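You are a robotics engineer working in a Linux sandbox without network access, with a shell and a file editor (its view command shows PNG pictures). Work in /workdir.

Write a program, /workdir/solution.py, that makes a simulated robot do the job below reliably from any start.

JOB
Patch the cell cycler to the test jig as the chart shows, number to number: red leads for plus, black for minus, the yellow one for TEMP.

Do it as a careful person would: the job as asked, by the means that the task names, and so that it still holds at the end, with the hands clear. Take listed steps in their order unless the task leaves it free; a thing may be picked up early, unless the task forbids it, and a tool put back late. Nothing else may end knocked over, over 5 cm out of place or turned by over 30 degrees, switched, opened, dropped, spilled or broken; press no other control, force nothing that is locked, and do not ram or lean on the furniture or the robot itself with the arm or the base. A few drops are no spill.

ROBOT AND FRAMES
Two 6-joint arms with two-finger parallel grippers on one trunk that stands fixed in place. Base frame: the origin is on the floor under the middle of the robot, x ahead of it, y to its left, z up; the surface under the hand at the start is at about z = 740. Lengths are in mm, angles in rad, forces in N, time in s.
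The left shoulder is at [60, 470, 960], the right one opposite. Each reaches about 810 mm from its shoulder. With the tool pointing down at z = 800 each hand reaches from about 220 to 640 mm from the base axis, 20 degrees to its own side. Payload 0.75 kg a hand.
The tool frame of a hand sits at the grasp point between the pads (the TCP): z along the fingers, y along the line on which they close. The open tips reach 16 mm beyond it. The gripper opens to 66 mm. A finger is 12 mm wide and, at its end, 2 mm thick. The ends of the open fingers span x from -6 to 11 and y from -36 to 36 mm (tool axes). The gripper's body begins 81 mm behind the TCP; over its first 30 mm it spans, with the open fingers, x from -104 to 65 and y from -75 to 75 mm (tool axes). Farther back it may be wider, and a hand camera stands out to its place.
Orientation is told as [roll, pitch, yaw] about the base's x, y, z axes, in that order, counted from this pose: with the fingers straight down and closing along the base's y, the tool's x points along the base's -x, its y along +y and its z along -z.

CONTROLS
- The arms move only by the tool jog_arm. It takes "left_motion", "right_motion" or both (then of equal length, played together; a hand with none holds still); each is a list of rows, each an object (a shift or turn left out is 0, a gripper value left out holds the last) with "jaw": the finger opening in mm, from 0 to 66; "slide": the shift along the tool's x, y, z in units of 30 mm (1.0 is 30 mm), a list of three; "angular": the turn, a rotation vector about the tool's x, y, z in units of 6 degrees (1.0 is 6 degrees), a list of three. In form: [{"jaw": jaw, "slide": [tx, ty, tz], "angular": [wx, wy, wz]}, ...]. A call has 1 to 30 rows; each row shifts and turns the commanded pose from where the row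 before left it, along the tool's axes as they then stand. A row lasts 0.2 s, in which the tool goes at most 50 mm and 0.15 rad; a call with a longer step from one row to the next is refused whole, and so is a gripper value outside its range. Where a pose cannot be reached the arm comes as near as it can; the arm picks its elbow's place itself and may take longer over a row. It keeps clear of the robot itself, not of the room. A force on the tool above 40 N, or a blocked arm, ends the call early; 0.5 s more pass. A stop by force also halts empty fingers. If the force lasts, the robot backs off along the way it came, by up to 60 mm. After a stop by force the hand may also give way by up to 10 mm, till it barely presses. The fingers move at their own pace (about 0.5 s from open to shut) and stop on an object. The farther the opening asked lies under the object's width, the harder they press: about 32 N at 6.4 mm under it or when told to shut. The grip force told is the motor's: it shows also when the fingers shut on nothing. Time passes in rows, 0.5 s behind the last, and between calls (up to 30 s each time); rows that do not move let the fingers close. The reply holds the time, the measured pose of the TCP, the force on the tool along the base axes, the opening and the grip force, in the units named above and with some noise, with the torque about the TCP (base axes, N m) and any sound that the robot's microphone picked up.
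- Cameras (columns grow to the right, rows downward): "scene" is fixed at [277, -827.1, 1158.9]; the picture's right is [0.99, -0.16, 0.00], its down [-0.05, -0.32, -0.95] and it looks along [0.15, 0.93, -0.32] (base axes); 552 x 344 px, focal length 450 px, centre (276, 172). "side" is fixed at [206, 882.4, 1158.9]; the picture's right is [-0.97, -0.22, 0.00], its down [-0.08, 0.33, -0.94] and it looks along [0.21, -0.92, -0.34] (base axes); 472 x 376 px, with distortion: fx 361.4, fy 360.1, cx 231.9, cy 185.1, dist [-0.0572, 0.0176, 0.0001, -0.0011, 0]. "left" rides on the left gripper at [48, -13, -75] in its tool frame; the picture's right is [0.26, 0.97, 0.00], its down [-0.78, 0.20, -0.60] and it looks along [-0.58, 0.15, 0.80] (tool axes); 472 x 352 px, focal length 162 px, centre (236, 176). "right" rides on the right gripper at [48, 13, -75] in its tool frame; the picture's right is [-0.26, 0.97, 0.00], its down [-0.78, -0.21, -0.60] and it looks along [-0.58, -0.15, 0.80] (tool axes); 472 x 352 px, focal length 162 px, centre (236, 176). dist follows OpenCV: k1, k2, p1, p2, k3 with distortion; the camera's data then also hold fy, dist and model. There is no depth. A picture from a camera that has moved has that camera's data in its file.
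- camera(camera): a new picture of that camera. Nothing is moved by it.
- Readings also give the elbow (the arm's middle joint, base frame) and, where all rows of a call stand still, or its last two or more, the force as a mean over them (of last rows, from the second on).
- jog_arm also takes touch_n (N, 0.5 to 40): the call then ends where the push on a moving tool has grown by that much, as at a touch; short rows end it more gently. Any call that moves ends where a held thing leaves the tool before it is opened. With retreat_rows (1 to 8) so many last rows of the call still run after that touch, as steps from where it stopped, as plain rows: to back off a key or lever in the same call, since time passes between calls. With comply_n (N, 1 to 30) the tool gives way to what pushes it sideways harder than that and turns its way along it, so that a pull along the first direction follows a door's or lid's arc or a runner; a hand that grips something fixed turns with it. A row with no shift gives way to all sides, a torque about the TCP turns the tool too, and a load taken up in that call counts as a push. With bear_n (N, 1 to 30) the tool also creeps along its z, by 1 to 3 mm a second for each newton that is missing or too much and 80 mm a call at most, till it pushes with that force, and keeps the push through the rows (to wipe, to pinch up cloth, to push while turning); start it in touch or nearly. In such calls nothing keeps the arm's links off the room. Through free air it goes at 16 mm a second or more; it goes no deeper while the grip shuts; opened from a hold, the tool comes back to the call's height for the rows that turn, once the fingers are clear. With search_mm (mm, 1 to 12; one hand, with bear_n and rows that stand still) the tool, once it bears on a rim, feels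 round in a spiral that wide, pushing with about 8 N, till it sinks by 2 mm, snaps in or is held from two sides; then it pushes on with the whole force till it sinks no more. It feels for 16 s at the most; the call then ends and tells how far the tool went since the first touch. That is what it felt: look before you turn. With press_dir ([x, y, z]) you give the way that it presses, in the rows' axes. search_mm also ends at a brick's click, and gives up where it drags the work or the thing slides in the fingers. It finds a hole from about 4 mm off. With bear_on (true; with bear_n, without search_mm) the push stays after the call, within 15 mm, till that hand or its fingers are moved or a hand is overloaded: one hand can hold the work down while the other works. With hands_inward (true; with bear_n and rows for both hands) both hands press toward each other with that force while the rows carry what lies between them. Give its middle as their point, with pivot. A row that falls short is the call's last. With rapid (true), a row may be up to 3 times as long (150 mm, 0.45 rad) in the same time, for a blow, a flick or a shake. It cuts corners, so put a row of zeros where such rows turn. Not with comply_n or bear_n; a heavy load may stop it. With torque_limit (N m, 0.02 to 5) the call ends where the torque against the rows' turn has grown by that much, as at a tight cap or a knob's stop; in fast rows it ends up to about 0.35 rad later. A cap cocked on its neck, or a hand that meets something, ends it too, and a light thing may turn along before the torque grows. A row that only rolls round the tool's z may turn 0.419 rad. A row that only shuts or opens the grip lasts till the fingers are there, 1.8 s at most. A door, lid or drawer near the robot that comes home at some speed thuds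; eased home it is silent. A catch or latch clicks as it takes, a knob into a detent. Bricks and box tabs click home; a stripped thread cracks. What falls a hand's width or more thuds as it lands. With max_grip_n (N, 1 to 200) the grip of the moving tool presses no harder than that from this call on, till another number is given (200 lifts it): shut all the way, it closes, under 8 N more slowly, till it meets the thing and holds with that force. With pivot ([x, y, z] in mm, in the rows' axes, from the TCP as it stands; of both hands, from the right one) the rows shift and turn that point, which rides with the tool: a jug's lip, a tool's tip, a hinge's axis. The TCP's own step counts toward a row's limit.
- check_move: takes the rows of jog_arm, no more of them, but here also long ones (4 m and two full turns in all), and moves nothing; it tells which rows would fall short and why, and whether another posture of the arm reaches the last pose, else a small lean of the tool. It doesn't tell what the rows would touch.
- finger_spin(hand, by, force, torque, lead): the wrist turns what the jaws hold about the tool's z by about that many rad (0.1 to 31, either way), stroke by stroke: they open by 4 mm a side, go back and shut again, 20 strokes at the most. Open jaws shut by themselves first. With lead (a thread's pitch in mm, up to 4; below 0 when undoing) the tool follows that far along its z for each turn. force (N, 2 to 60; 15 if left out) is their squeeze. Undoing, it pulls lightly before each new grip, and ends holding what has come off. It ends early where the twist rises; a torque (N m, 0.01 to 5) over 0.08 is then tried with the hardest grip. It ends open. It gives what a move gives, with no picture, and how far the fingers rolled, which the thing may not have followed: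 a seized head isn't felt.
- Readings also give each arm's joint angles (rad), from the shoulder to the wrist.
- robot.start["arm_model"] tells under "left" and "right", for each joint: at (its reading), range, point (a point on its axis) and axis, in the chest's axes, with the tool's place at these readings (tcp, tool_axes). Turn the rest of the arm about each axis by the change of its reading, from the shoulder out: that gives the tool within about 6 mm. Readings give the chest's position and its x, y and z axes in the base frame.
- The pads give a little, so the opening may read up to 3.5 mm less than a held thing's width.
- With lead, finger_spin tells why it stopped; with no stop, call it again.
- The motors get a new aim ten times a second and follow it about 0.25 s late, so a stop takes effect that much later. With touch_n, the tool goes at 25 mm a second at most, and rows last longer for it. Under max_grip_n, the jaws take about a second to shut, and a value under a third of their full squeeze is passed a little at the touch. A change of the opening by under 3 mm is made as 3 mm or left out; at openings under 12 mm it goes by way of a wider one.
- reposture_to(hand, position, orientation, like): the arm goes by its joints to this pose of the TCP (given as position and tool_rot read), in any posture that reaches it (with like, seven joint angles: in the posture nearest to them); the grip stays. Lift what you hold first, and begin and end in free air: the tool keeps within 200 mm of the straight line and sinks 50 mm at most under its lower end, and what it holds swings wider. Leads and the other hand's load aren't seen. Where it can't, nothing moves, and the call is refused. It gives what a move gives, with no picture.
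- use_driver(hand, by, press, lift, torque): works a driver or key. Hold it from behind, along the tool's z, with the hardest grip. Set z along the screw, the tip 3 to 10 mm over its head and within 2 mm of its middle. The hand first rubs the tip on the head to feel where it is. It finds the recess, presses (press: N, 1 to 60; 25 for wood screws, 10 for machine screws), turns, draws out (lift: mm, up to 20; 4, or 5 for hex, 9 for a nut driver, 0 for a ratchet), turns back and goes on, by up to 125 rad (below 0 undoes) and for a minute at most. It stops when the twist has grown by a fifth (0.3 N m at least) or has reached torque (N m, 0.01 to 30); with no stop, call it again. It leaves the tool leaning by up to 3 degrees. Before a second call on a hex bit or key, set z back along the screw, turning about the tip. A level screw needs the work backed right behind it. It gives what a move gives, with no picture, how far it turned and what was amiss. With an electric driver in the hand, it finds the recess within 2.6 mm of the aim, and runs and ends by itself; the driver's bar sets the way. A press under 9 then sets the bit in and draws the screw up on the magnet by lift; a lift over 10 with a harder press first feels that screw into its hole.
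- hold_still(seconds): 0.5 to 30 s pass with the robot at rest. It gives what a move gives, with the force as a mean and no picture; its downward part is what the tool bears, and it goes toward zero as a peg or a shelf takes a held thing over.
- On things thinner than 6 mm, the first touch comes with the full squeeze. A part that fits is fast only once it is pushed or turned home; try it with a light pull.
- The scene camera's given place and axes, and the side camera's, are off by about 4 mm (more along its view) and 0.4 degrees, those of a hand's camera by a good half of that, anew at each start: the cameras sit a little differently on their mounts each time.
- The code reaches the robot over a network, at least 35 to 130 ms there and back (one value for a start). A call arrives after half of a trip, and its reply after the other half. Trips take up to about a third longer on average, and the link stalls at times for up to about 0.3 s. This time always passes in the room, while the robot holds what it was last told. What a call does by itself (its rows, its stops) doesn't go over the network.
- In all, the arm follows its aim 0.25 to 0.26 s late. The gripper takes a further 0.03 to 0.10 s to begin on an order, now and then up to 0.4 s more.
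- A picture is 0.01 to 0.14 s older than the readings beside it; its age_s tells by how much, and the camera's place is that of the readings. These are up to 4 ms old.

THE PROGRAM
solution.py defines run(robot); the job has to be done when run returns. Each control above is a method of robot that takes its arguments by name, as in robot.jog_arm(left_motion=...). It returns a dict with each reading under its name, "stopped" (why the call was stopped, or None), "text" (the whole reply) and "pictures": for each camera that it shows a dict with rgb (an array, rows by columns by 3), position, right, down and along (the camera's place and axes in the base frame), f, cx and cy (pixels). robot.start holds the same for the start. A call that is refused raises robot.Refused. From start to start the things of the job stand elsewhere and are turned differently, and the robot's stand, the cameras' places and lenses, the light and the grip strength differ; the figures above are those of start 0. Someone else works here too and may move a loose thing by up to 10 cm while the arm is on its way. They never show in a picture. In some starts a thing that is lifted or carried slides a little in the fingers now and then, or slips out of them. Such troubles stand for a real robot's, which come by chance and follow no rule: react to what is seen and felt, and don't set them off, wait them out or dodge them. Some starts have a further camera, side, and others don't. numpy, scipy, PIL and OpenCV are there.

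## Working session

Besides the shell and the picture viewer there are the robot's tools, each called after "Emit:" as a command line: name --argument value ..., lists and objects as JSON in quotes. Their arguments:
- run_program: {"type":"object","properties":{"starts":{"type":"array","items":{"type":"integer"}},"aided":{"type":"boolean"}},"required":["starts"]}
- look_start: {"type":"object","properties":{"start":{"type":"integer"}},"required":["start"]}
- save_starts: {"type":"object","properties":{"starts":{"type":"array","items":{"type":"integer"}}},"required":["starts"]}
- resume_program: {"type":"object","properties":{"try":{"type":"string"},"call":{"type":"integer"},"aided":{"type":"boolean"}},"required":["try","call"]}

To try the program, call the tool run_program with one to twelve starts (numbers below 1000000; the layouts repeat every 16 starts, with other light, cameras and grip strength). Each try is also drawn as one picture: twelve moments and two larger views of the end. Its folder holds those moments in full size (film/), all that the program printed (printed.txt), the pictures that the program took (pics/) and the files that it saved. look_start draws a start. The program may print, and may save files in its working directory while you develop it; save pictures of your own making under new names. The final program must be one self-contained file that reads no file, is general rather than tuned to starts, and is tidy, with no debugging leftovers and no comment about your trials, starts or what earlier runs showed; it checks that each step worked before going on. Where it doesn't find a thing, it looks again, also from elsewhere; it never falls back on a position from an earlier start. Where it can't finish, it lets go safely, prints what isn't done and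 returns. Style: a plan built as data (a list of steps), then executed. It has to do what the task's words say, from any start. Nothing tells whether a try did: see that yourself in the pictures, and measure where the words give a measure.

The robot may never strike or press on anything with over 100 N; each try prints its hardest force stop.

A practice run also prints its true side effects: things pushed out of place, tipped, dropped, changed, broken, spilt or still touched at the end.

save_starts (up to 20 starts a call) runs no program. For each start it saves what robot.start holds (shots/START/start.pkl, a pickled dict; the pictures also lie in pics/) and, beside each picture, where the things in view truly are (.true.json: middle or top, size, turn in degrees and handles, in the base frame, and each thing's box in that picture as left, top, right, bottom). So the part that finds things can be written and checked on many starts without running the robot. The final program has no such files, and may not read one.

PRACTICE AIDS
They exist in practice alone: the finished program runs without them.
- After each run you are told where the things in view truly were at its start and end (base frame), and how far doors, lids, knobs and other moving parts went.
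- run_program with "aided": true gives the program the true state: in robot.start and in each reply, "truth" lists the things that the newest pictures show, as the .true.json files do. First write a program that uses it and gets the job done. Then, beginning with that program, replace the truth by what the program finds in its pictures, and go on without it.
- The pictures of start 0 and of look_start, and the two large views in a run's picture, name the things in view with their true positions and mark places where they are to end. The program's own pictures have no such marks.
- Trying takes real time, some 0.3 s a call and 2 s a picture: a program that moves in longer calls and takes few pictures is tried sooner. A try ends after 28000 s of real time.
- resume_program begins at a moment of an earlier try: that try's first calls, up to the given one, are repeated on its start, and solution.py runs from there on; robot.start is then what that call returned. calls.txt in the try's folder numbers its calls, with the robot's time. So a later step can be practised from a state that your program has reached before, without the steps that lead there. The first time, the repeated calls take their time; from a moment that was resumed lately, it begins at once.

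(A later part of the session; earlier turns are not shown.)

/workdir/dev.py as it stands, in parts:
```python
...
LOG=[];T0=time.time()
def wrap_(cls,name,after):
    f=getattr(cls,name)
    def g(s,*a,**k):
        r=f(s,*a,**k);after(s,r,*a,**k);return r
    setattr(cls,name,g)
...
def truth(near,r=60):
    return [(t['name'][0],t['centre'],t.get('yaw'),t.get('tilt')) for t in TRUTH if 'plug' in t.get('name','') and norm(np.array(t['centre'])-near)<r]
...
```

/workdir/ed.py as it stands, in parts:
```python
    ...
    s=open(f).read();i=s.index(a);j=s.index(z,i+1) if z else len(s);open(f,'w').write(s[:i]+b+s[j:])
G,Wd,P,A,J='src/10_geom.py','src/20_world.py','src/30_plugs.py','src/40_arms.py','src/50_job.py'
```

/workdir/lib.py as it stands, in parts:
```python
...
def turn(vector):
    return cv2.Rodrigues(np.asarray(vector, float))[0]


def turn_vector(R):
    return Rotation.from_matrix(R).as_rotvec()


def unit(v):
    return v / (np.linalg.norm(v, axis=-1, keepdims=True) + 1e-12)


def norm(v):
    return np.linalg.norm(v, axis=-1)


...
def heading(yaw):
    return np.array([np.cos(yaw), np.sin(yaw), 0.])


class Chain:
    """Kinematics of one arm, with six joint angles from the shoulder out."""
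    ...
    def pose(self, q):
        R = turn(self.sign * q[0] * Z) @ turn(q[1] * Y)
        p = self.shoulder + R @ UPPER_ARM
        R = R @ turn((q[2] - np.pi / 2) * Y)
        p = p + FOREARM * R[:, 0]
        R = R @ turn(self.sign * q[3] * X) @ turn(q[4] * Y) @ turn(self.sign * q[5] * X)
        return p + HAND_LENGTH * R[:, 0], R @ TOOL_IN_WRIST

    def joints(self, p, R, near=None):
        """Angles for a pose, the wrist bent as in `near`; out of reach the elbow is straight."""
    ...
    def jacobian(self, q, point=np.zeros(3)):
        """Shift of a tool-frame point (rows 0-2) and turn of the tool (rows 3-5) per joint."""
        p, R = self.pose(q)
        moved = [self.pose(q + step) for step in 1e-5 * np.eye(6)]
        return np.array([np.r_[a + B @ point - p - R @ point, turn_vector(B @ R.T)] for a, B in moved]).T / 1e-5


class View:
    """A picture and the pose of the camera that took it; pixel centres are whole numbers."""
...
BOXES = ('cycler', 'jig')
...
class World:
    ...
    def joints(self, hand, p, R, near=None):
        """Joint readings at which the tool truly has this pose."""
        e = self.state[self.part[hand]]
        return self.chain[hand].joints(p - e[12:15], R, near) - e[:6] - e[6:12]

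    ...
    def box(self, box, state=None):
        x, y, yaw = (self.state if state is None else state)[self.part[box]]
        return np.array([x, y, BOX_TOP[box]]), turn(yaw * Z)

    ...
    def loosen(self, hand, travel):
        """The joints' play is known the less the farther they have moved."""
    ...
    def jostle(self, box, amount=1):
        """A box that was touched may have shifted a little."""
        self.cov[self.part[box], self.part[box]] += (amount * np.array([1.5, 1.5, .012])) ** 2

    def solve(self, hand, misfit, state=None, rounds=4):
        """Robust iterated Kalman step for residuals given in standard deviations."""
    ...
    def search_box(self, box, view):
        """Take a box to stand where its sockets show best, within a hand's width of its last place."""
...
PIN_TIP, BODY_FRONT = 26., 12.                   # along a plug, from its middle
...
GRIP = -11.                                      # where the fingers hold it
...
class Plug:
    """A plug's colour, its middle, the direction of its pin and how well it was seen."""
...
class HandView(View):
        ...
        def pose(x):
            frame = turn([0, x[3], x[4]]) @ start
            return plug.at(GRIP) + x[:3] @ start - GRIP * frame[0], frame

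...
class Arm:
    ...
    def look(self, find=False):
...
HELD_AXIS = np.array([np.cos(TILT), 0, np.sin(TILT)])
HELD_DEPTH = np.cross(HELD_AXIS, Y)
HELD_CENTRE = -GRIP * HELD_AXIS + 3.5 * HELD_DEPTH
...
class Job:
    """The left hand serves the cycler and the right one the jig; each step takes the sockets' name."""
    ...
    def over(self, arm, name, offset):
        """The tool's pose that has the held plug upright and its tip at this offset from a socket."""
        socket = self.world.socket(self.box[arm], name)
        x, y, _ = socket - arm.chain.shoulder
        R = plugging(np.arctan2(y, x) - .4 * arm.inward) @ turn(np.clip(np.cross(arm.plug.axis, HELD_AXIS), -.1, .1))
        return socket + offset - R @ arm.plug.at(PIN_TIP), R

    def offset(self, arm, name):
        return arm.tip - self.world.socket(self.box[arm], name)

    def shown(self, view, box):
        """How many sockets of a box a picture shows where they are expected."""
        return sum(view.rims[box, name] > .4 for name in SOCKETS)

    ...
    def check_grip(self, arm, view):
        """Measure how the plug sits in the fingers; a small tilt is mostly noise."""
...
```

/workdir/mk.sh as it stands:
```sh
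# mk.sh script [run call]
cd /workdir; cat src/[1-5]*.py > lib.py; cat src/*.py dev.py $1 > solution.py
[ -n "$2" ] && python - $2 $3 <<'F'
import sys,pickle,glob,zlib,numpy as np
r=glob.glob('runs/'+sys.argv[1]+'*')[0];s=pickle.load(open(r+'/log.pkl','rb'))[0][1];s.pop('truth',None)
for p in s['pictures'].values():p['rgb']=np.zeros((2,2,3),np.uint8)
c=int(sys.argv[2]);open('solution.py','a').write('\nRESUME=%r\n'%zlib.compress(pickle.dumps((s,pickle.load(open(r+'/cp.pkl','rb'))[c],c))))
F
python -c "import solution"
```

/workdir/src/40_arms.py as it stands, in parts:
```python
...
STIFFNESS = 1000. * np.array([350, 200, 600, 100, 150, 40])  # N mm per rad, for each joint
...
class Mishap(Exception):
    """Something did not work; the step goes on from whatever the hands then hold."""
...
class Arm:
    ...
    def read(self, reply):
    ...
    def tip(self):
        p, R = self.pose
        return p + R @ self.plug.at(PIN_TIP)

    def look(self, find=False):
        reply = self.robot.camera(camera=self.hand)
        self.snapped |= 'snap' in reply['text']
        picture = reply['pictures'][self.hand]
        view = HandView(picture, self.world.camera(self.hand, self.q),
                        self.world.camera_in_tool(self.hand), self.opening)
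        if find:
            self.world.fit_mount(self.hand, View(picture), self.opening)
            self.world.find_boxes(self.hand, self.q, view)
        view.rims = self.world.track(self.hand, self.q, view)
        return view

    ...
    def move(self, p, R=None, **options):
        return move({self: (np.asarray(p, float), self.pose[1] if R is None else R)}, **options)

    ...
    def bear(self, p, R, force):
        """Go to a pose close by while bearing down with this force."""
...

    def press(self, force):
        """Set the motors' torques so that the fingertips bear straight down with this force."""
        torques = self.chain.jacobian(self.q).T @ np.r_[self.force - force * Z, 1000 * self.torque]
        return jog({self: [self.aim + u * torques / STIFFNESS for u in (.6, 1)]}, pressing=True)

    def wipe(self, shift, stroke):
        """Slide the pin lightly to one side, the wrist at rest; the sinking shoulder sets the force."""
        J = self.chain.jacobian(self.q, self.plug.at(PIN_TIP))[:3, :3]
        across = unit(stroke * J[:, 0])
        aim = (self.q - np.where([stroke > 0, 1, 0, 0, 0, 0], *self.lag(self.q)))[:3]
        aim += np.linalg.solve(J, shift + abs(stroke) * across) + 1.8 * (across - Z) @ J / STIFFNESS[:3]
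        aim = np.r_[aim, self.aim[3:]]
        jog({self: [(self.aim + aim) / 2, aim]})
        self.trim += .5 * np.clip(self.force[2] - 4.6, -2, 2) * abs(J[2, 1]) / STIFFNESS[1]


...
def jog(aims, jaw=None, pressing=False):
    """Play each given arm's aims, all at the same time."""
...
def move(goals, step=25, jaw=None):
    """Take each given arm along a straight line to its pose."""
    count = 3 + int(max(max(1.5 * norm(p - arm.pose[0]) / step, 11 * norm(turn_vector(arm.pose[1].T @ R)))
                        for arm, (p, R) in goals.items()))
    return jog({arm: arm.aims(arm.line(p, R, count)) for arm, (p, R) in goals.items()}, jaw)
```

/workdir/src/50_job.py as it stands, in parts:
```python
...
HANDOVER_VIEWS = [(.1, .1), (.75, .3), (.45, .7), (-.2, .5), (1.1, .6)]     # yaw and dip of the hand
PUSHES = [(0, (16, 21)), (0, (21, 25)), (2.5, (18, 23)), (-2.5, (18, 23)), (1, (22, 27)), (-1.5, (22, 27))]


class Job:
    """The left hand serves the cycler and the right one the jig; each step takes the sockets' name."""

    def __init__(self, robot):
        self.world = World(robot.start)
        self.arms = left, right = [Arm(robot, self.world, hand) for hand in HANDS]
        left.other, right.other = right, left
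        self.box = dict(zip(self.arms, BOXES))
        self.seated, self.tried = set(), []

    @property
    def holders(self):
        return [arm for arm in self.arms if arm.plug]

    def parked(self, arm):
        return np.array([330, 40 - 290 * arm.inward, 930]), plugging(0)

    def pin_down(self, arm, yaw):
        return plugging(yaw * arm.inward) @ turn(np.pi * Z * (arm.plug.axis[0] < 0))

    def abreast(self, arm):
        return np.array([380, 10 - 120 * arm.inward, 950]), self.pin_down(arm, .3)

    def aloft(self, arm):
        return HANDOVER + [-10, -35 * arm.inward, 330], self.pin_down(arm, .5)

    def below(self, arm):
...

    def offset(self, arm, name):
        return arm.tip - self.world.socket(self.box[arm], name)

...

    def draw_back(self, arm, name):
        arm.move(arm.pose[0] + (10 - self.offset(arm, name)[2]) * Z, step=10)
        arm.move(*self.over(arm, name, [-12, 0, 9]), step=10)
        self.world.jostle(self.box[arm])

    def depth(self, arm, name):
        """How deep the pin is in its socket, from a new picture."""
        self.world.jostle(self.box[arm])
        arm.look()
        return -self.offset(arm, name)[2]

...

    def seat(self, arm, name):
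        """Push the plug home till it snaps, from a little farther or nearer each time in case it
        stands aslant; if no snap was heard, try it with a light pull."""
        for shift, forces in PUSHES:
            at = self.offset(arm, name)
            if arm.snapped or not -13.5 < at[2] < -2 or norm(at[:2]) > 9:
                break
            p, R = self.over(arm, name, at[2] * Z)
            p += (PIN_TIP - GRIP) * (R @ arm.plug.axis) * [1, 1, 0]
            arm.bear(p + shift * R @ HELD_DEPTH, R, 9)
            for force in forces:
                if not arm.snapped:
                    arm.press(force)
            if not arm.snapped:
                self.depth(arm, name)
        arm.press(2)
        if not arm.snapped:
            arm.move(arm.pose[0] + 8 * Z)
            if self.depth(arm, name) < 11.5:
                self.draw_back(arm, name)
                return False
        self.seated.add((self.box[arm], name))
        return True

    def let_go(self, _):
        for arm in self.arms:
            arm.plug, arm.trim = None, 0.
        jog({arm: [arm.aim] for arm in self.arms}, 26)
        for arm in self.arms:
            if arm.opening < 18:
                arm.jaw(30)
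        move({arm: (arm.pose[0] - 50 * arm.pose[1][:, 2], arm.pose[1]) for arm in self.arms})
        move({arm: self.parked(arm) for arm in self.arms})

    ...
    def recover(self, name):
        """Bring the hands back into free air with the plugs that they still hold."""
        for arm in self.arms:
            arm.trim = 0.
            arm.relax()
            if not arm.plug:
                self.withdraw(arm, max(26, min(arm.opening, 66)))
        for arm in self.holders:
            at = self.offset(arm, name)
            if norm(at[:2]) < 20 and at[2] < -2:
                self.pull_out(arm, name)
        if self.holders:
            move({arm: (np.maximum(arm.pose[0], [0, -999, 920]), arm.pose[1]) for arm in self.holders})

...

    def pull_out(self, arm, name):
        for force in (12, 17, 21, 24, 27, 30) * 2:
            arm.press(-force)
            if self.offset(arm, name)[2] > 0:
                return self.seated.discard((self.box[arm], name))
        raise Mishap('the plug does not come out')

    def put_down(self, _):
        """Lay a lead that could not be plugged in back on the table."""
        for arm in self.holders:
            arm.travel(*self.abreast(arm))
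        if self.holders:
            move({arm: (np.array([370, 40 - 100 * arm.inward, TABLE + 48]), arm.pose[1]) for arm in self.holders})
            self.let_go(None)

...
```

```bash
cd /workdir && cat > jam.py <<'E'
import sys, glob, pickle, numpy as np
from lib import *
np.set_printoptions(precision=1, suppress=True, linewidth=220)
d = glob.glob(f'runs/{sys.argv[1]}*')[0]; c0 = int(sys.argv[2]); hand = sys.argv[3]
J = pickle.load(open(d + '/joints.pkl', 'rb'))
start = pickle.load(open(d + '/log.pkl', 'rb'))[0][1]
ch = Chain(hand, start)
rows = [j for j in J if j[0] == hand and c0 < j[1] < c0 + 90]
first = next(k for k, j in enumerate(rows) if 'seat' in j[6] and k and norm(j[3] - rows[k - 1][3]) > 0)
q0 = rows[first - 1][2]; p0, R0 = ch.pose(q0); a = unit(R0 @ HELD_DEPTH * [1, 1, 0]); B = np.array([a, np.cross(Z, a), Z])
print('q', q0.round(2).tolist(), 'down 7mm needs', np.linalg.solve(ch.jacobian(q0), [0, 0, -7, 0, 0, 0]) * 1e3)
for h, c, q, aim, F, T, st in rows[first - 1:]:
    if 'let_go' in st: break
    p, R = ch.pose(q)
    print(c, st[-3][:5].ljust(5), B @ (p - p0), B @ turn_vector(R @ R0.T) * 57, 'dq', ((q - q0) * 1e3).round().astype(int), 'lag', ((q - aim) * 1e3).round().astype(int), 'F', (B @ F).round().astype(int), 'T', B @ T)
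E
python jam.py 036_start53 370 left; python jam.py 039_start103 432 left; python jam.py 036_start55 501 left; python jam.py 039_start4000 116 left
```

```text
q [0.8, 0.62, 1.84, -2.0, 0.61, 2.4] down 7mm needs [  0.   17.7  -1.7 -20.7   6.7  25.3]
416 press [0. 0. 0.] [0. 0. 0.] dq [0 0 0 0 0 0] lag [ -2   6  -5  10   5 -15] F [-8  7  9] T [ 0.1  0.1 -0. ]
417 bear  [0.6 0.3 0.2] [-0.4 -0.4 -0.4] dq [ -4   0   6 -33  -1  30] lag [  2 -17 -14  -5   9 -10] F [-6  4 18] T [ 0.  0. -0.]
418 press [0.4 0.4 0.2] [-0.4 -0.6 -0.3] dq [ -3   1   7 -36   5  36] lag [  4 -15 -16 -12  13  -3] F [-4  2 17] T [ 0.   0.1 -0.1]
419 press [ 0.4  0.8 -0. ] [-0.6 -0.6 -0. ] dq [ -3   2   7 -32   7  38] lag [  4 -27 -21 -13  19   0] F [ 0  0 18] T [-0.1 -0.4  0.1]
421 bear  [ 0.3  0.5 -0.3] [-0.3 -0.5 -0.3] dq [ -3   2   6 -32   4  32] lag [ -1 -15 -16  -7  18  -2] F [-1  2 16] T [ 0.  -0.3  0.1]
422 press [ 0.4  0.6 -0.3] [-0.1 -0.5 -0.3] dq [ -3   2   6 -31   5  27] lag [  1 -28 -20 -10  20  -8] F [-4  2 20] T [ 0.1 -0.4  0.1]
423 press [ 0.7  0.6 -0.7] [-0.3 -0.4 -0.3] dq [ -4   3   5 -30   2  29] lag [  0 -42 -26 -15  19  -6] F [-4  2 24] T [ 0.  -0.3  0.1]
425 bear  [ 1.1 -0.  -1.6] [-0.2  0.  -0.2] dq [ -3   5  -2 -13  -4  13] lag [  6 -18   5   7  14 -14] F [-22  11  19] T [ 0.2 -0.   0.1]
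426 press [ 1.5  0.3 -1.7] [-0.5 -0.   0.1] dq [ -4   6  -3 -13  -2  18] lag [  7 -28  -9  -8  15  -6] F [-13   4  23] T [ 0.1 -0.  -0.1]
427 press [ 1.5  0.6 -1.6] [-0.4  0.   0.1] dq [-4  5 -4 -9 -3 14] lag [  4 -38 -17 -13  17  -7] F [-9  4 26] T [ 0.   0.  -0.1]
429 bear  [ 0.9  0.3 -1.5] [-0.4 -0.7 -0.2] dq [ -3   7   5 -42   8  44] lag [ -7 -10 -24  -5   4  -8] F [ 7 -2 11] T [-0.1 -0.1 -0. ]
430 press [ 0.8  0.2 -1.4] [-0.5 -1.  -0.2] dq [ -2   8   7 -50  14  54] lag [ -4 -24 -22 -14  15  -1] F [ 1  1 19] T [-0.1 -0.1 -0.1]
431 press [ 0.9  0.3 -1.3] [-0.6 -1.1 -0.3] dq [ -3   8   8 -56  15  59] lag [ -2 -34 -23 -23  18   4] F [-2  2 22] T [ 0.  -0.2  0.1]
433 bear  [ 1.1  0.1 -2. ] [-0.1 -0.3 -0.5] dq [ -4   7   2 -33   0  26] lag [  4 -15 -15 -13  16  -4] F [-6  2 18] T [ 0.  -0.3  0.1]
434 press [ 1.2  0.4 -1.9] [-0.2 -0.2 -0.2] dq [ -4   6   0 -22   1  20] lag [  3 -28 -22  -7  19 -11] F [-6  3 22] T [ 0.  -0.4  0.1]
435 press [ 1.2  0.7 -1.8] [-0.4 -0.3 -0.3] dq [ -5   6   2 -32   1  31] lag [  2 -45 -26 -24  21   1] F [-1  1 27] T [-0.  -0.2 -0. ]
437 bear  [ 0.3  0.1 -4.1] [-0.4 -0.8 -0.3] dq [ -2  13   6 -52  13  55] lag [ -4  -6 -20 -16  10   4] F [ 7 -1 10] T [-0.1 -0.2 -0. ]
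438 press [ 0.2  0.4 -5.8] [-0.4 -0.7 -0.2] dq [ -2  17   6 -53  15  59] lag [ -1 -31 -23 -21  20   4] F [-1  2 22] T [-0.1 -0.3  0. ]
439 press [ 0.  -0.2 -6.7] [-0.5 -0.6 -0.3] dq [ -2  18   6 -56  12  62] lag [  0  26 -13 -13  -3   7] F [ 7 -3  1] T [-0.2 -0.2 -0.1]
q [0.73, 0.54, 1.98, -2.04, 0.57, 2.42] down 7mm needs [  0.   19.1  -1.3 -24.6   8.   29.2]
458 press [0. 0. 0.] [0. 0. 0.] dq [0 0 0 0 0 0] lag [ -2   0 -10 -10   4   3] F [-6  4 12] T [ 0.   0.1 -0. ]
459 bear  [-0.1  0.3 -0.1] [-0.3 -0.1  0.1] dq [-1  0  2 -8  1 12] lag [  5 -10  -9 -22  22  16] F [-4  2 14] T [ 0.1 -0.2  0. ]
460 press [-0.1  0.4 -0.5] [-0.3  0.1 -0. ] dq [-2 -1  2 -6 -5  8] lag [  3 -18 -13 -23  17  13] F [-6  2 18] T [-0.  -0.1 -0.1]
461 press [-0.1  0.5 -0.6] [-0.3  0.3  0.2] dq [-2  0  0  4 -5  2] lag [  3 -27 -19 -17  21   7] F [ 0  0 20] T [-0.  -0.3  0. ]
463 bear  [-0.1  0.1 -1. ] [-0.1  0.  -0. ] dq [-1  2  1 -7  0  9] lag [ -1  -9 -12 -10  11   5] F [-5  2 16] T [-0.   0.1 -0. ]
464 press [-0.   0.2 -1. ] [-0.1 -0.   0. ] dq [-1  3  1 -7  1 10] lag [ -1 -25 -17 -17  19   6] F [-7  2 22] T [0.1 0.  0. ]
465 press [-0.2  0.4 -1.4] [-0.  0. -0.] dq [-1  3  1 -7  2  7] lag [ -2 -38 -23 -22  24   6] F [ 0  1 22] T [-0.  -0.3  0. ]
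467 bear  [ 0.8 -0.3 -1.9] [-0.2  0.7  0.3] dq [ -1   4  -9  25 -11 -19] lag [  8 -14   5  13  12 -11] F [-27  10  21] T [0.2 0.  0.2]
468 press [ 0.9  0.  -1.9] [-0.3  0.6  0.3] dq [ -3   4  -8  16 -10 -10] lag [  4 -25  -8 -12  15   0] F [-18   6  25] T [ 0.1  0.2 -0.1]
469 press [ 0.9  0.2 -1.9] [-0.2  0.5  0.5] dq [ -1   5  -9  22  -7 -13] lag [  3 -31 -19 -17  22   0] F [-9  3 28] T [ 0.1 -0.1 -0.1]
471 bear  [ 0.3  0.5 -2.1] [-0.2 -0.2  0.2] dq [  0   7   0 -10   6  17] lag [ -5  -5 -20  -4   6  -2] F [ 5  0 11] T [-0.1 -0.2 -0.1]
472 press [ 0.3  0.5 -2. ] [-0.3 -0.5 -0.1] dq [ -2   7   4 -31   9  34] lag [ -4 -18 -17 -27  12  14] F [-4  2 20] T [-0.   0.1 -0. ]
473 press [ 0.1  0.7 -2. ] [-0.2 -0.7  0.2] dq [  1   9   4 -28  16  35] lag [ -1 -29 -21 -29  23  14] F [ 4  0 19] T [-0.1 -0.1 -0.1]
475 bear  [ 0.8 -0.2 -2.2] [-0.   0.2  0. ] dq [-1  7 -5 -1 -2  2] lag [  6 -10   4  -9  17   3] F [-22   7  21] T [ 0.2 -0.   0.1]
476 press [ 0.9  0.1 -2.2] [-0.1  0.2  0.3] dq [-1  7 -6  5 -1  1] lag [  4 -27 -11 -18  24   4] F [-12   5  25] T [ 0.2 -0.2 -0.1]
477 press [ 0.7  0.2 -2.4] [0.  0.3 0.3] dq [ 0  7 -6 11 -1 -7] lag [  4 -39 -20 -20  27   1] F [-8  3 28] T [ 0.  -0.4  0. ]
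479 bear  [ 0.4  0.2 -2.5] [-0.2 -0.1 -0. ] dq [ -2   7   0 -19   2  21] lag [ -6  -7 -17 -11  10   1] F [-1  2 16] T [0.  0.1 0. ]
480 press [ 0.4  0.3 -2.4] [-0.3 -0.3 -0.1] dq [ -2   7   2 -27   4  30] lag [ -4 -24 -19 -25  17  10] F [-4  2 21] T [ 0.   0.1 -0. ]
481 press [-0.6  0.9 -4.9] [-0.1  0.1  0.1] dq [ -1  11   2 -17   4  22] lag [ -2 -40 -26 -22  23   4] F [ 7 -2 16] T [-0.1 -0.5 -0. ]
483 press [-1.3  0.6 -7.2] [ 0.   0.3 -0. ] dq [  0  15   2 -17   3  22] lag [ -1   7 -14  -9   6   3] F [ 0 -2  9] T [-0.1 -0.2  0. ]
484 move  [-2.2  0.4 -7. ] [ 0.1  1.  -0. ] dq [ 0 10  0  7 -9 -2] lag [-1 63 -6 -9  3 16] F [ 12  -4 -12] T [-0.  -0.4  0. ]
q [0.74, 0.55, 2.0, -2.1, 0.61, 2.49] down 7mm needs [  0.   19.5  -2.  -21.6   8.9  26.3]
538 press [0. 0. 0.] [0. 0. 0.] dq [0 0 0 0 0 0] lag [-6  2  0 -1  6 -1] F [-12   6  13] T [ 0.1  0.1 -0.1]
539 bear  [-0.   0.3  0. ] [ 0.2 -0.9 -0. ] dq [  3   5   5 -23  21  21] lag [ -3 -15 -16   0  10 -10] F [-2  1 15] T [-0.  0. -0.]
540 press [-0.1  0.4  0. ] [ 0.3 -1.2  0. ] dq [  3   7   6 -27  27  27] lag [ -2 -17 -16  -6  17  -5] F [-2  2 17] T [-0.1  0.  -0.1]
541 press [ 0.   0.6 -0.4] [ 0.  -1.1  0. ] dq [  2   7   7 -33  25  35] lag [ -3 -28 -19 -17  19   3] F [-1  0 18] T [ 0.  -0.2  0.1]
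543 bear  [ 0.1  0.7 -0.7] [ 0.7 -0.7 -0.2] dq [  2   6   3 -17  18   7] lag [  1 -15 -17  -5  21 -12] F [ 1  0 16] T [ 0.  -0.5  0. ]
544 press [ 0.2  0.6 -0.7] [ 0.6 -0.7 -0.3] dq [  1   6   4 -23  17  14] lag [  0 -25 -18 -12  21  -5] F [-4  0 21] T [ 0.1 -0.3  0.2]
545 press [ 0.2  0.9 -0.9] [ 0.5 -0.7 -0.2] dq [  0   6   4 -22  16  13] lag [ -1 -38 -22 -16  25  -7] F [ 0  1 22] T [ 0.1 -0.4  0.1]
547 bear  [ 0.6  0.2 -1.6] [ 0.2 -0.4 -0.4] dq [ -2   7   1 -23   7  15] lag [  5 -20  -2  -2  15 -13] F [-18   5  21] T [ 0.2 -0.1  0.1]
548 press [ 0.6  0.5 -1.6] [ 0.1 -0.4 -0.3] dq [ -2   6   2 -23   7  17] lag [  1 -25 -10 -12  17  -9] F [-8  3 22] T [ 0.1 -0.1 -0.1]
549 press [ 0.6  0.6 -1.6] [ 0.1 -0.3 -0.3] dq [ -3   6   2 -23   5  18] lag [  0 -34 -16 -16  18  -6] F [-5  2 23] T [ 0.1 -0.3  0. ]
551 bear  [ 0.2  0.6 -1.5] [ 0.1 -0.8 -0.2] dq [ -1   8   6 -34  17  32] lag [ -8 -13 -23  -6   3 -10] F [ 4 -1 12] T [-0.1 -0.1 -0. ]
552 press [ 0.1  0.6 -1.5] [ 0.  -1.1 -0.2] dq [  0  10   8 -44  25  43] lag [ -6 -22 -20 -16  14   0] F [-1  1 19] T [ 0.  -0.1  0. ]
553 press [ 0.1  0.9 -1.6] [ 0.1 -1.2 -0.2] dq [  0  10   8 -43  26  42] lag [ -6 -33 -23 -18  19  -1] F [ 1  0 22] T [-0.  -0.2  0. ]
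555 bear  [ 0.2  0.6 -2. ] [ 0.6 -0.4 -0.4] dq [  0   8   2 -19  11   7] lag [  4 -18 -15  -2  15 -15] F [-4  0 18] T [-0.  -0.5  0.1]
556 press [ 0.2  0.8 -2. ] [ 0.4 -0.5 -0.1] dq [  0   8   2 -17  14  12] lag [  3 -28 -19  -3  21 -11] F [-1  1 20] T [-0.  -0.2 -0.1]
557 press [ 0.3  0.9 -1.9] [ 0.4 -0.5 -0.1] dq [  0   8   2 -17  14  12] lag [  4 -45 -23  -6  26 -11] F [-2  1 27] T [-0.1 -0.1 -0.1]
559 bear  [-0.1  0.8 -2.1] [ 0.3 -1.1  0. ] dq [  3  12   6 -31  27  31] lag [ -4 -12 -20   0  12 -12] F [ 4  0 11] T [-0.  -0.1 -0.1]
560 press [-0.1  1.  -2.1] [ 0.4 -1.2 -0.1] dq [  2  12   7 -36  30  33] lag [ -2 -38 -22  -8  24  -8] F [ 2 -1 22] T [ 0.  -0.5  0. ]
561 press [-1.2  1.  -6.8] [ 0.5 -0.7 -0.3] dq [  1  20   8 -42  26  39] lag [ -3 -40 -22 -13  21  -3] F [ 3  0 21] T [-0.1 -0.4  0. ]
562 press [-1.1  0.5 -7.1] [ 0.3 -0.8 -0.3] dq [  2  22   7 -47  27  46] lag [ -1  15 -11  -7   0   1] F [-4  1  8] T [-0. -0.  0.]
q [0.62, 0.58, 1.92, -2.07, 0.61, 2.5] down 7mm needs [  0.   18.6  -1.8 -21.    8.   25.7]
140 press [0. 0. 0.] [0. 0. 0.] dq [0 0 0 0 0 0] lag [  1  -5  -7 -10  10   7] F [ 7 -3  7] T [-0.1 -0.3  0. ]
141 bear  [-0.8 -0.1 -1.4] [ 0.2 -0.3  0.1] dq [ 3  5  2 -6 11  8] lag [ -3 -19  -9 -16   6   7] F [ 9 -1  9] T [-0.2 -0.3 -0.1]
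142 press [-0.6 -0.2 -2.2] [ 0.3 -0.4 -0. ] dq [  3   8   2 -12  13  11] lag [  1 -28  -8 -20  10   7] F [ 3 -2 14] T [-0.1 -0.2  0. ]
143 press [-1.   0.1 -6.3] [ 0.4 -0.1 -0. ] dq [  3  17   1 -14  14  15] lag [  1 -34 -11 -24  16  10] F [10 -3 14] T [-0.2 -0.4  0.1]
144 press [-1.  -0.1 -6.6] [0.3 0.  0.2] dq [ 4 17 -2 -6 13 12] lag [ 3  9  0 -2 -1  1] F [ 4 -2  2] T [-0.1 -0.1 -0.1]
```

```bash
cd /workdir && cat runs/038_start4000/pics/806_left.json | tr -d ' \n' | cut -c1-400; echo; cat > rep.py <<'E'
import sys, glob, pickle, json, os, numpy as np
from lib import *
from PIL import Image
np.set_printoptions(precision=1, suppress=True, linewidth=220)
ref = 'runs/039_start4000'; d = 'runs/038_start4000'; hand = 'left'
start = pickle.load(open(ref + '/log.pkl', 'rb'))[0][1]
cp = pickle.loads(pickle.load(open(ref + '/cp.pkl', 'rb'))[520])
class R: pass
robot = R(); robot.start = start
job = Job(robot); w = job.world; vars(w).update(cp['world']); arm = job.arms[0]
fs = sorted((int(os.path.basename(f).split('_')[0]), f) for f in glob.glob(f'{d}/pics/*_{hand}.png'))
print([n for n, f in fs if 600 < n < 645])
checks = set(map(int, sys.argv[1].split(',')))
for n, f in fs:
    if n < min(checks) or 750 < n < 794: continue
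    pic = json.load(open(f[:-3] + 'json')); pic['rgb'] = np.array(Image.open(f).convert('RGB'))
    v = View(pic); Rt = turn(turn_vector(v.R @ w.mount[hand][1].T)); p = v.p - Rt @ w.mount[hand][0]
    q = arm.chain.joints(p, Rt); w.loosen(hand, abs(q - arm.q).max()); arm.q = q; arm.opening = 10.3
    robot.camera = lambda camera: {'text': '', 'pictures': {hand: pic}}
    name = '2-' if n < 760 else '1-'
    if n in (min(checks), 794): arm.plug = Plug('black', HELD_CENTRE.copy(), HELD_AXIS.copy())
    w.jostle('cycler'); view = arm.look(); sh = job.shown(view, 'cycler')
    if sh < 2 and n in (794, 869):
        w.search_box('cycler', view); view = arm.look(); sh = job.shown(view, 'cycler')
    txt = ''
    if n in checks:
        try: job.check_grip(arm, view)
        except Mishap: txt = 'BAD'
        g = arm.plug; txt += str(np.array([g.centre @ HELD_AXIS, g.centre[1], g.centre @ HELD_DEPTH, g.axis[1] * 57, g.axis @ HELD_DEPTH * 57]))
    a = unit(job.over(arm, name, 0)[1] @ HELD_DEPTH * [1, 1, 0]); B = np.array([a, np.cross(Z, a), Z])
    print(n, 'read', p.round().astype(int), 'box', (w.state[:3] * [1, 1, 57]).round().astype(int), sh, 'at', B @ job.offset(arm, name), 'ax', (B @ arm.pose[1] @ arm.plug.axis)[:2] * 57, txt)
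E
ls runs/038_start4000/pics | grep "^6[23].*png" | xargs
```

```text
{"position":[391.2,274.8,835.6],"right":[-0.142,0.9696,-0.1993],"down":[-0.2122,0.1668,0.9629],"along":[0.9668,0.1789,0.182],"f":161.7,"cx":236.0,"cy":176.0,"age_s":0.042}

621_left.png 627_left.png 628_right.png 631_left.png
```

```bash
cd /workdir && python rep.py 631,692,728,798,827,838,873,922
```

```text
[615, 617, 619, 621, 627, 631, 641, 644]
631 read [503 241 866] box [538 209   0] 9 at [-10.5  -0.3  17.7] ax [ 3.6 -1.2] [10.8  0.   5.8 -1.4 -0.1]
641 read [516 239 847] box [537 209   0] 9 at [ 0.3 -0.8 -1.2] ax [0.5 0.3] 
644 read [516 239 846] box [538 209   0] 9 at [ 0.  -0.3 -1.7] ax [ 0.2 -0. ] 
648 read [514 239 844] box [538 209   0] 9 at [-2.6 -0.3 -4.3] ax [0.  0.5] 
666 read [514 239 842] box [538 209   0] 9 at [-2.8 -0.6 -6.5] ax [-0.4 -0.3] 
670 read [515 239 841] box [538 209   0] 8 at [-2.1 -0.6 -7.5] ax [-0.1  0.4] 
674 read [516 239 839] box [538 209   0] 9 at [-1.  -0.8 -8.8] ax [-0.5 -0.1] 
678 read [515 239 839] box [538 209   0] 6 at [-1.1 -0.5 -8.9] ax [0.6 0.2] 
682 read [516 239 839] box [538 209   0] 7 at [-0.9 -0.6 -9.5] ax [-0.2 -0.1] 
686 read [515 239 839] box [537 210   0] 7 at [-0.7 -0.6 -9.7] ax [0.4 0.2] 
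689 read [512 240 838] box [535 210   0] 8 at [-1.6 -0.2 -9.3] ax [-0.6  0.7] 
692 read [496 242 855] box [529 211   1] 9 at [-10.8  -0.9   7.6] ax [-0.2 -0.1] [10.1  0.   5.6 -2.1  0.2]
697 read [503 242 844] box [529 211   2] 9 at [-4.4 -0.8 -3.2] ax [0.1 0. ] 
702 read [504 242 842] box [529 212   2] 9 at [-4.4 -0.9 -5.1] ax [-0.5  0.4] 
706 read [505 242 841] box [529 212   2] 8 at [-2.6 -0.9 -6.9] ax [-0.2  0.2] 
710 read [506 241 840] box [529 212   2] 9 at [-1.8 -0.9 -7.7] ax [-0.5  0.4] 
714 read [506 241 840] box [529 212   2] 7 at [-1.8 -0.9 -7.8] ax [0.4 0.2] 
718 read [506 242 839] box [529 212   2] 8 at [-1.5 -1.  -8.5] ax [-0.3 -0.1] 
722 read [506 242 839] box [529 212   2] 7 at [-1.4 -0.9 -8.7] ax [0.4 0.1] 
725 read [503 243 839] box [527 213   2] 8 at [-2.4 -0.5 -8.5] ax [-1.   0.7] 
728 read [487 245 840] box [515 216   5] 9 at [-2.  -0.3 -6.3] ax [4.8 2.1] [ 9.7  0.2  6.  -1.2  7.1]
732 read [486 246 840] box [513 217   6] 8 at [-3.  -0.5 -6.4] ax [1.8 0.2] 
736 read [487 246 840] box [513 217   6] 8 at [-2.7 -0.5 -6.4] ax [1.  0.6] 
740 read [487 247 840] box [513 218   6] 8 at [-2.2 -0.7 -7. ] ax [1.1 0.1] 
744 read [488 247 838] box [512 217   5] 8 at [-1.2 -0.7 -8.4] ax [ 0.8 -0.1] 
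748 read [488 246 838] box [512 217   6] 8 at [-1.1 -0.5 -8.5] ax [1.6 0.3] 
794 read [372 295 925] box [513 219   6] 9 at [-110.2    1.2   77.9] ax [4.4 0.3] 
798 read [472 292 868] box [513 219   6] 8 at [-16.5  -0.9  18.2] ax [-6.6 -2.7] [ 12.4  -0.2   2.4  -2.6 -10.4]
803 read [483 291 849] box [513 219   6] 7 at [-4.4 -0.4 -1.2] ax [-4.3  0.3] 
806 read [479 290 847] box [512 219   6] 5 at [-8.2 -1.1 -3.4] ax [-4.7  0.1] 
824 read [473 295 850] box [513 219   6] 7 at [-14.5   4.6  -0.4] ax [-5.7  1.4] 
827 read [471 292 857] box [512 218   6] 8 at [-12.8   0.8   7.4] ax [ 1.  -0.7] [11.7 -0.2  2.9 -4.1 -4.2]
831 read [476 289 846] box [512 219   6] 5 at [-9.2 -1.6 -3.7] ax [0.2 0.3] 
835 read [471 293 850] box [513 218   6] 7 at [-14.4   2.9   0.4] ax [-0.6  1.3] 
838 read [469 293 857] box [513 218   6] 8 at [-12.3   2.1   7.3] ax [3.2 0.2] [11.6  0.2  5.  -4.5 -0.5]
842 read [473 289 844] box [512 218   6] 6 at [-10.7  -1.   -5.1] ax [0.1 0.5] 
845 read [468 293 848] box [512 219   6] 7 at [-16.2   2.7  -1. ] ax [-0.9  1.5] 
869 read [371 293 916] box [513 219   6] 9 at [-111.8   -0.1   68.3] ax [-0.5  0.2] 
873 read [471 293 860] box [513 219   6] 8 at [-1.2  2.7 11.6] ax [14.8  1.1] [11.9  0.9  9.7 -3.3 14.5]
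878 read [476 290 844] box [513 219   6] 7 at [-0.7 -0.6 -4.9] ax [9.3 0.2] 
896 read [483 290 842] box [513 219   6] 6 at [ 6.3 -0.9 -6.9] ax [ 8.5 -0.1] 
900 read [483 291 842] box [513 219   6] 7 at [ 6.5 -0.7 -7.2] ax [9.2 0. ] 
904 read [486 291 839] box [513 219   6] 6 at [  8.9  -0.3 -10.5] ax [8.5 0.1] 
908 read [485 291 839] box [513 219   7] 5 at [  9.   -0.1 -10.4] ax [ 9.6 -0.1] 
912 read [485 291 839] box [512 219   6] 6 at [  8.9  -0.  -10.6] ax [9.2 0.1] 
916 read [485 291 839] box [512 219   6] 6 at [  8.9  -0.1 -10.6] ax [9.4 0. ] 
919 read [483 291 838] box [512 219   7] 5 at [  8.2   0.2 -10.7] ax [8.5 0.3] 
922 read [463 292 857] box [511 219   7] 8 at [-21.1   0.3  10.7] ax [-2.7  1.3] [ 9.8  0.3  3.9 -2.4  3.1]
934 read [471 291 854] box [511 219   7] 8 at [-11.7   0.    7.3] ax [0.1 0.3] 
939 read [482 291 843] box [510 219   7] 7 at [-2.5 -1.  -4.4] ax [-2.4 -1.3] 
949 read [406 174 910] box [510 218   7] 8 at [ -85.4 -112.5   73.8] ax [-29.4   6.4] 
951 read [405 252 910] box [511 218   7] 7 at [-86.6 -33.3  73.7] ax [-29.1   6.5] 
```

```bash
cd /workdir && python - <<'E'
def sub(f, a, b):
    s = open(f).read(); assert s.count(a) == 1, (f, a, s.count(a)); open(f, 'w').write(s.replace(a, b))
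def between(f, a, b, new):
    s = open(f).read(); i = s.index(a); j = s.index(b, i); open(f, 'w').write(s[:i] + new + s[j:])
A, J = 'src/40_arms.py', 'src/50_job.py'
between(A, '    def press(self, force):', '    def wipe(', '''    def press(self, force, thrust=0.):
        """Set the motors' torques so that the fingertips bear down, and outward, with these forces."""
        excess = self.force - force * Z + thrust * self.outward
        torques = self.chain.jacobian(self.q).T @ np.r_[excess, 1000 * self.torque]
        return jog({self: [self.aim + u * torques / STIFFNESS for u in (.6, 1)]}, pressing=True)

''')
between(A, '    @property\n    def tip(self):', '    def look(', '''    @property
    def outward(self):
        return heading(self.chain.sign * self.q[0])

    def on_plug(self, along):
        p, R = self.pose
        return p + R @ self.plug.at(along)

''')
sub(J, '''    def offset(self, arm, name):
        return arm.tip - self''', '''    def offset(self, arm, name, along=PIN_TIP):
        return arm.on_plug(along) - self''')
between(J, 'PUSHES = ', '\n\nclass Job', '''# Rounds of pushing a plug: how far beyond the socket the grip is steered, and the forces.
PUSHES = [(0, (16, 21)), (0, (22, 25))] + [(lean, (22, 24, 26)) for lean in (-2, 2, -4, 4, 0)]
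''')
between(J, '    def draw_back(', '    def depth(', '''    def draw_back(self, arm, name):
        self.pull_out(arm, name)
        arm.move(arm.pose[0] + (10 - self.offset(arm, name)[2]) * Z, step=10)
        arm.move(*self.over(arm, name, [-12, 0, 9]), step=10)
        self.world.jostle(self.box[arm])

''')
between(J, '    def seat(', '    def let_go(', '''    def rock(self, arm, name, force, lean):
        """Push or pull a plug whose pin is in its socket, steering the grip to this far beyond it."""
        miss = lean - self.offset(arm, name, GRIP) @ arm.outward
        arm.press(force, np.clip(6 * miss - arm.force @ arm.outward, -20, 25))

    def seat(self, arm, name):
        """Push the plug home till it snaps, rocking it in case it binds; if no snap was heard,
        try it with a light pull."""
        p, R = self.over(arm, name, self.offset(arm, name)[2] * Z)
        arm.bear(p + (PIN_TIP - GRIP) * (R @ arm.plug.axis) * [1, 1, 0], R, 9)
        for lean, forces in PUSHES:
            if arm.snapped or not -13.5 < self.offset(arm, name)[2] < -2:
                break
            for force in forces:
                if not arm.snapped:
                    self.rock(arm, name, force, lean)
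            if not arm.snapped:
                self.depth(arm, name)
        arm.press(2)
        if not arm.snapped:
            self.rock(arm, name, -8, 0)
            if self.depth(arm, name) < 12.5:
                self.draw_back(arm, name)
                return False
        self.seated.add((self.box[arm], name))
        return True

    def pull_out(self, arm, name):
        """If the pin is in its socket, draw it straight out."""
        at = self.offset(arm, name)
        if norm(at[:2]) > 20 or at[2] > -2:
            return
        for lean, forces in [(0, (12,))] + PUSHES:
            for force in forces:
                self.rock(arm, name, -force, lean)
                if self.offset(arm, name)[2] > 0:
                    return self.seated.discard((self.box[arm], name))
        raise Mishap('the plug does not come out')

''')
s = open(J).read(); i = s.rindex('    def pull_out('); j = s.index('    def put_down(', i); open(J, 'w').write(s[:i] + s[j:])
sub(J, '''            at = self.offset(arm, name)
            if norm(at[:2]) < 20 and at[2] < -2:
                self.pull_out(arm, name)
''', '''            self.pull_out(arm, name)
''')
E
grep -n "\.tip" src/*.py dev.py; cat > r3.py <<'E'
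MAXFAIL=12
RNG=np.random.default_rng()
wrap_(Job,'rock',lambda s,r,arm,n,f,l:print('(%d:%.1f,%.1f/%.0f,%.0f)'%(l,s.offset(arm,n,GRIP)@arm.outward,s.offset(arm,n)[2],-arm.force@arm.outward,arm.force[2]),end=' '))
_s2=Job.seat;DONE=set();FULL=list(PUSHES)
def seat2(s,arm,n):
    kind='plain' if (arm.hand,n) in DONE else RNG.choice(['plain','off','stuck'],p=[.35,.5,.15]);DONE.add((arm.hand,n))
    e=RNG.choice([-1,1])*{'plain':0,'off':2.5,'stuck':4}[kind];print('  KIND',kind,e)
    if kind=='off':arm.plug.centre=arm.plug.centre+e*HELD_DEPTH
    _r=Job.rock
    if kind=='stuck':
        cnt=[0]
        def rock(s,arm,n,f,l):
            cnt[0]+=f>0
            if f<0:_r(s,arm,n,f,l)
            elif cnt[0]<5:_r(s,arm,n,f if cnt[0]>1 else 10,e)
        Job.rock=rock;_d=Job.depth
        Job.depth=lambda s,arm,n:0 if arm.force[2]>12 and cnt[0]>4 else _d(s,arm,n)
    try:r=_s2(s,arm,n)
    finally:
        Job.rock=_r
        if kind=='stuck':Job.depth=_d
    if r:print('  AFTER',len(LOG),end=' ');s.depth(arm,n);print(truth(arm.pose[0],25))
    else:print('  BOX',s.world.state[:6])
    return r
Job.seat=seat2
def again(n):
    def f(j):
        j.seated-={(b,n) for b in BOXES};raise Mishap('test pull')
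    return f
HOOKS={('let_go',n):again(n) for n in ('2+','3-')}
E
sh mk.sh r3.py
```

```text
(no output)
```

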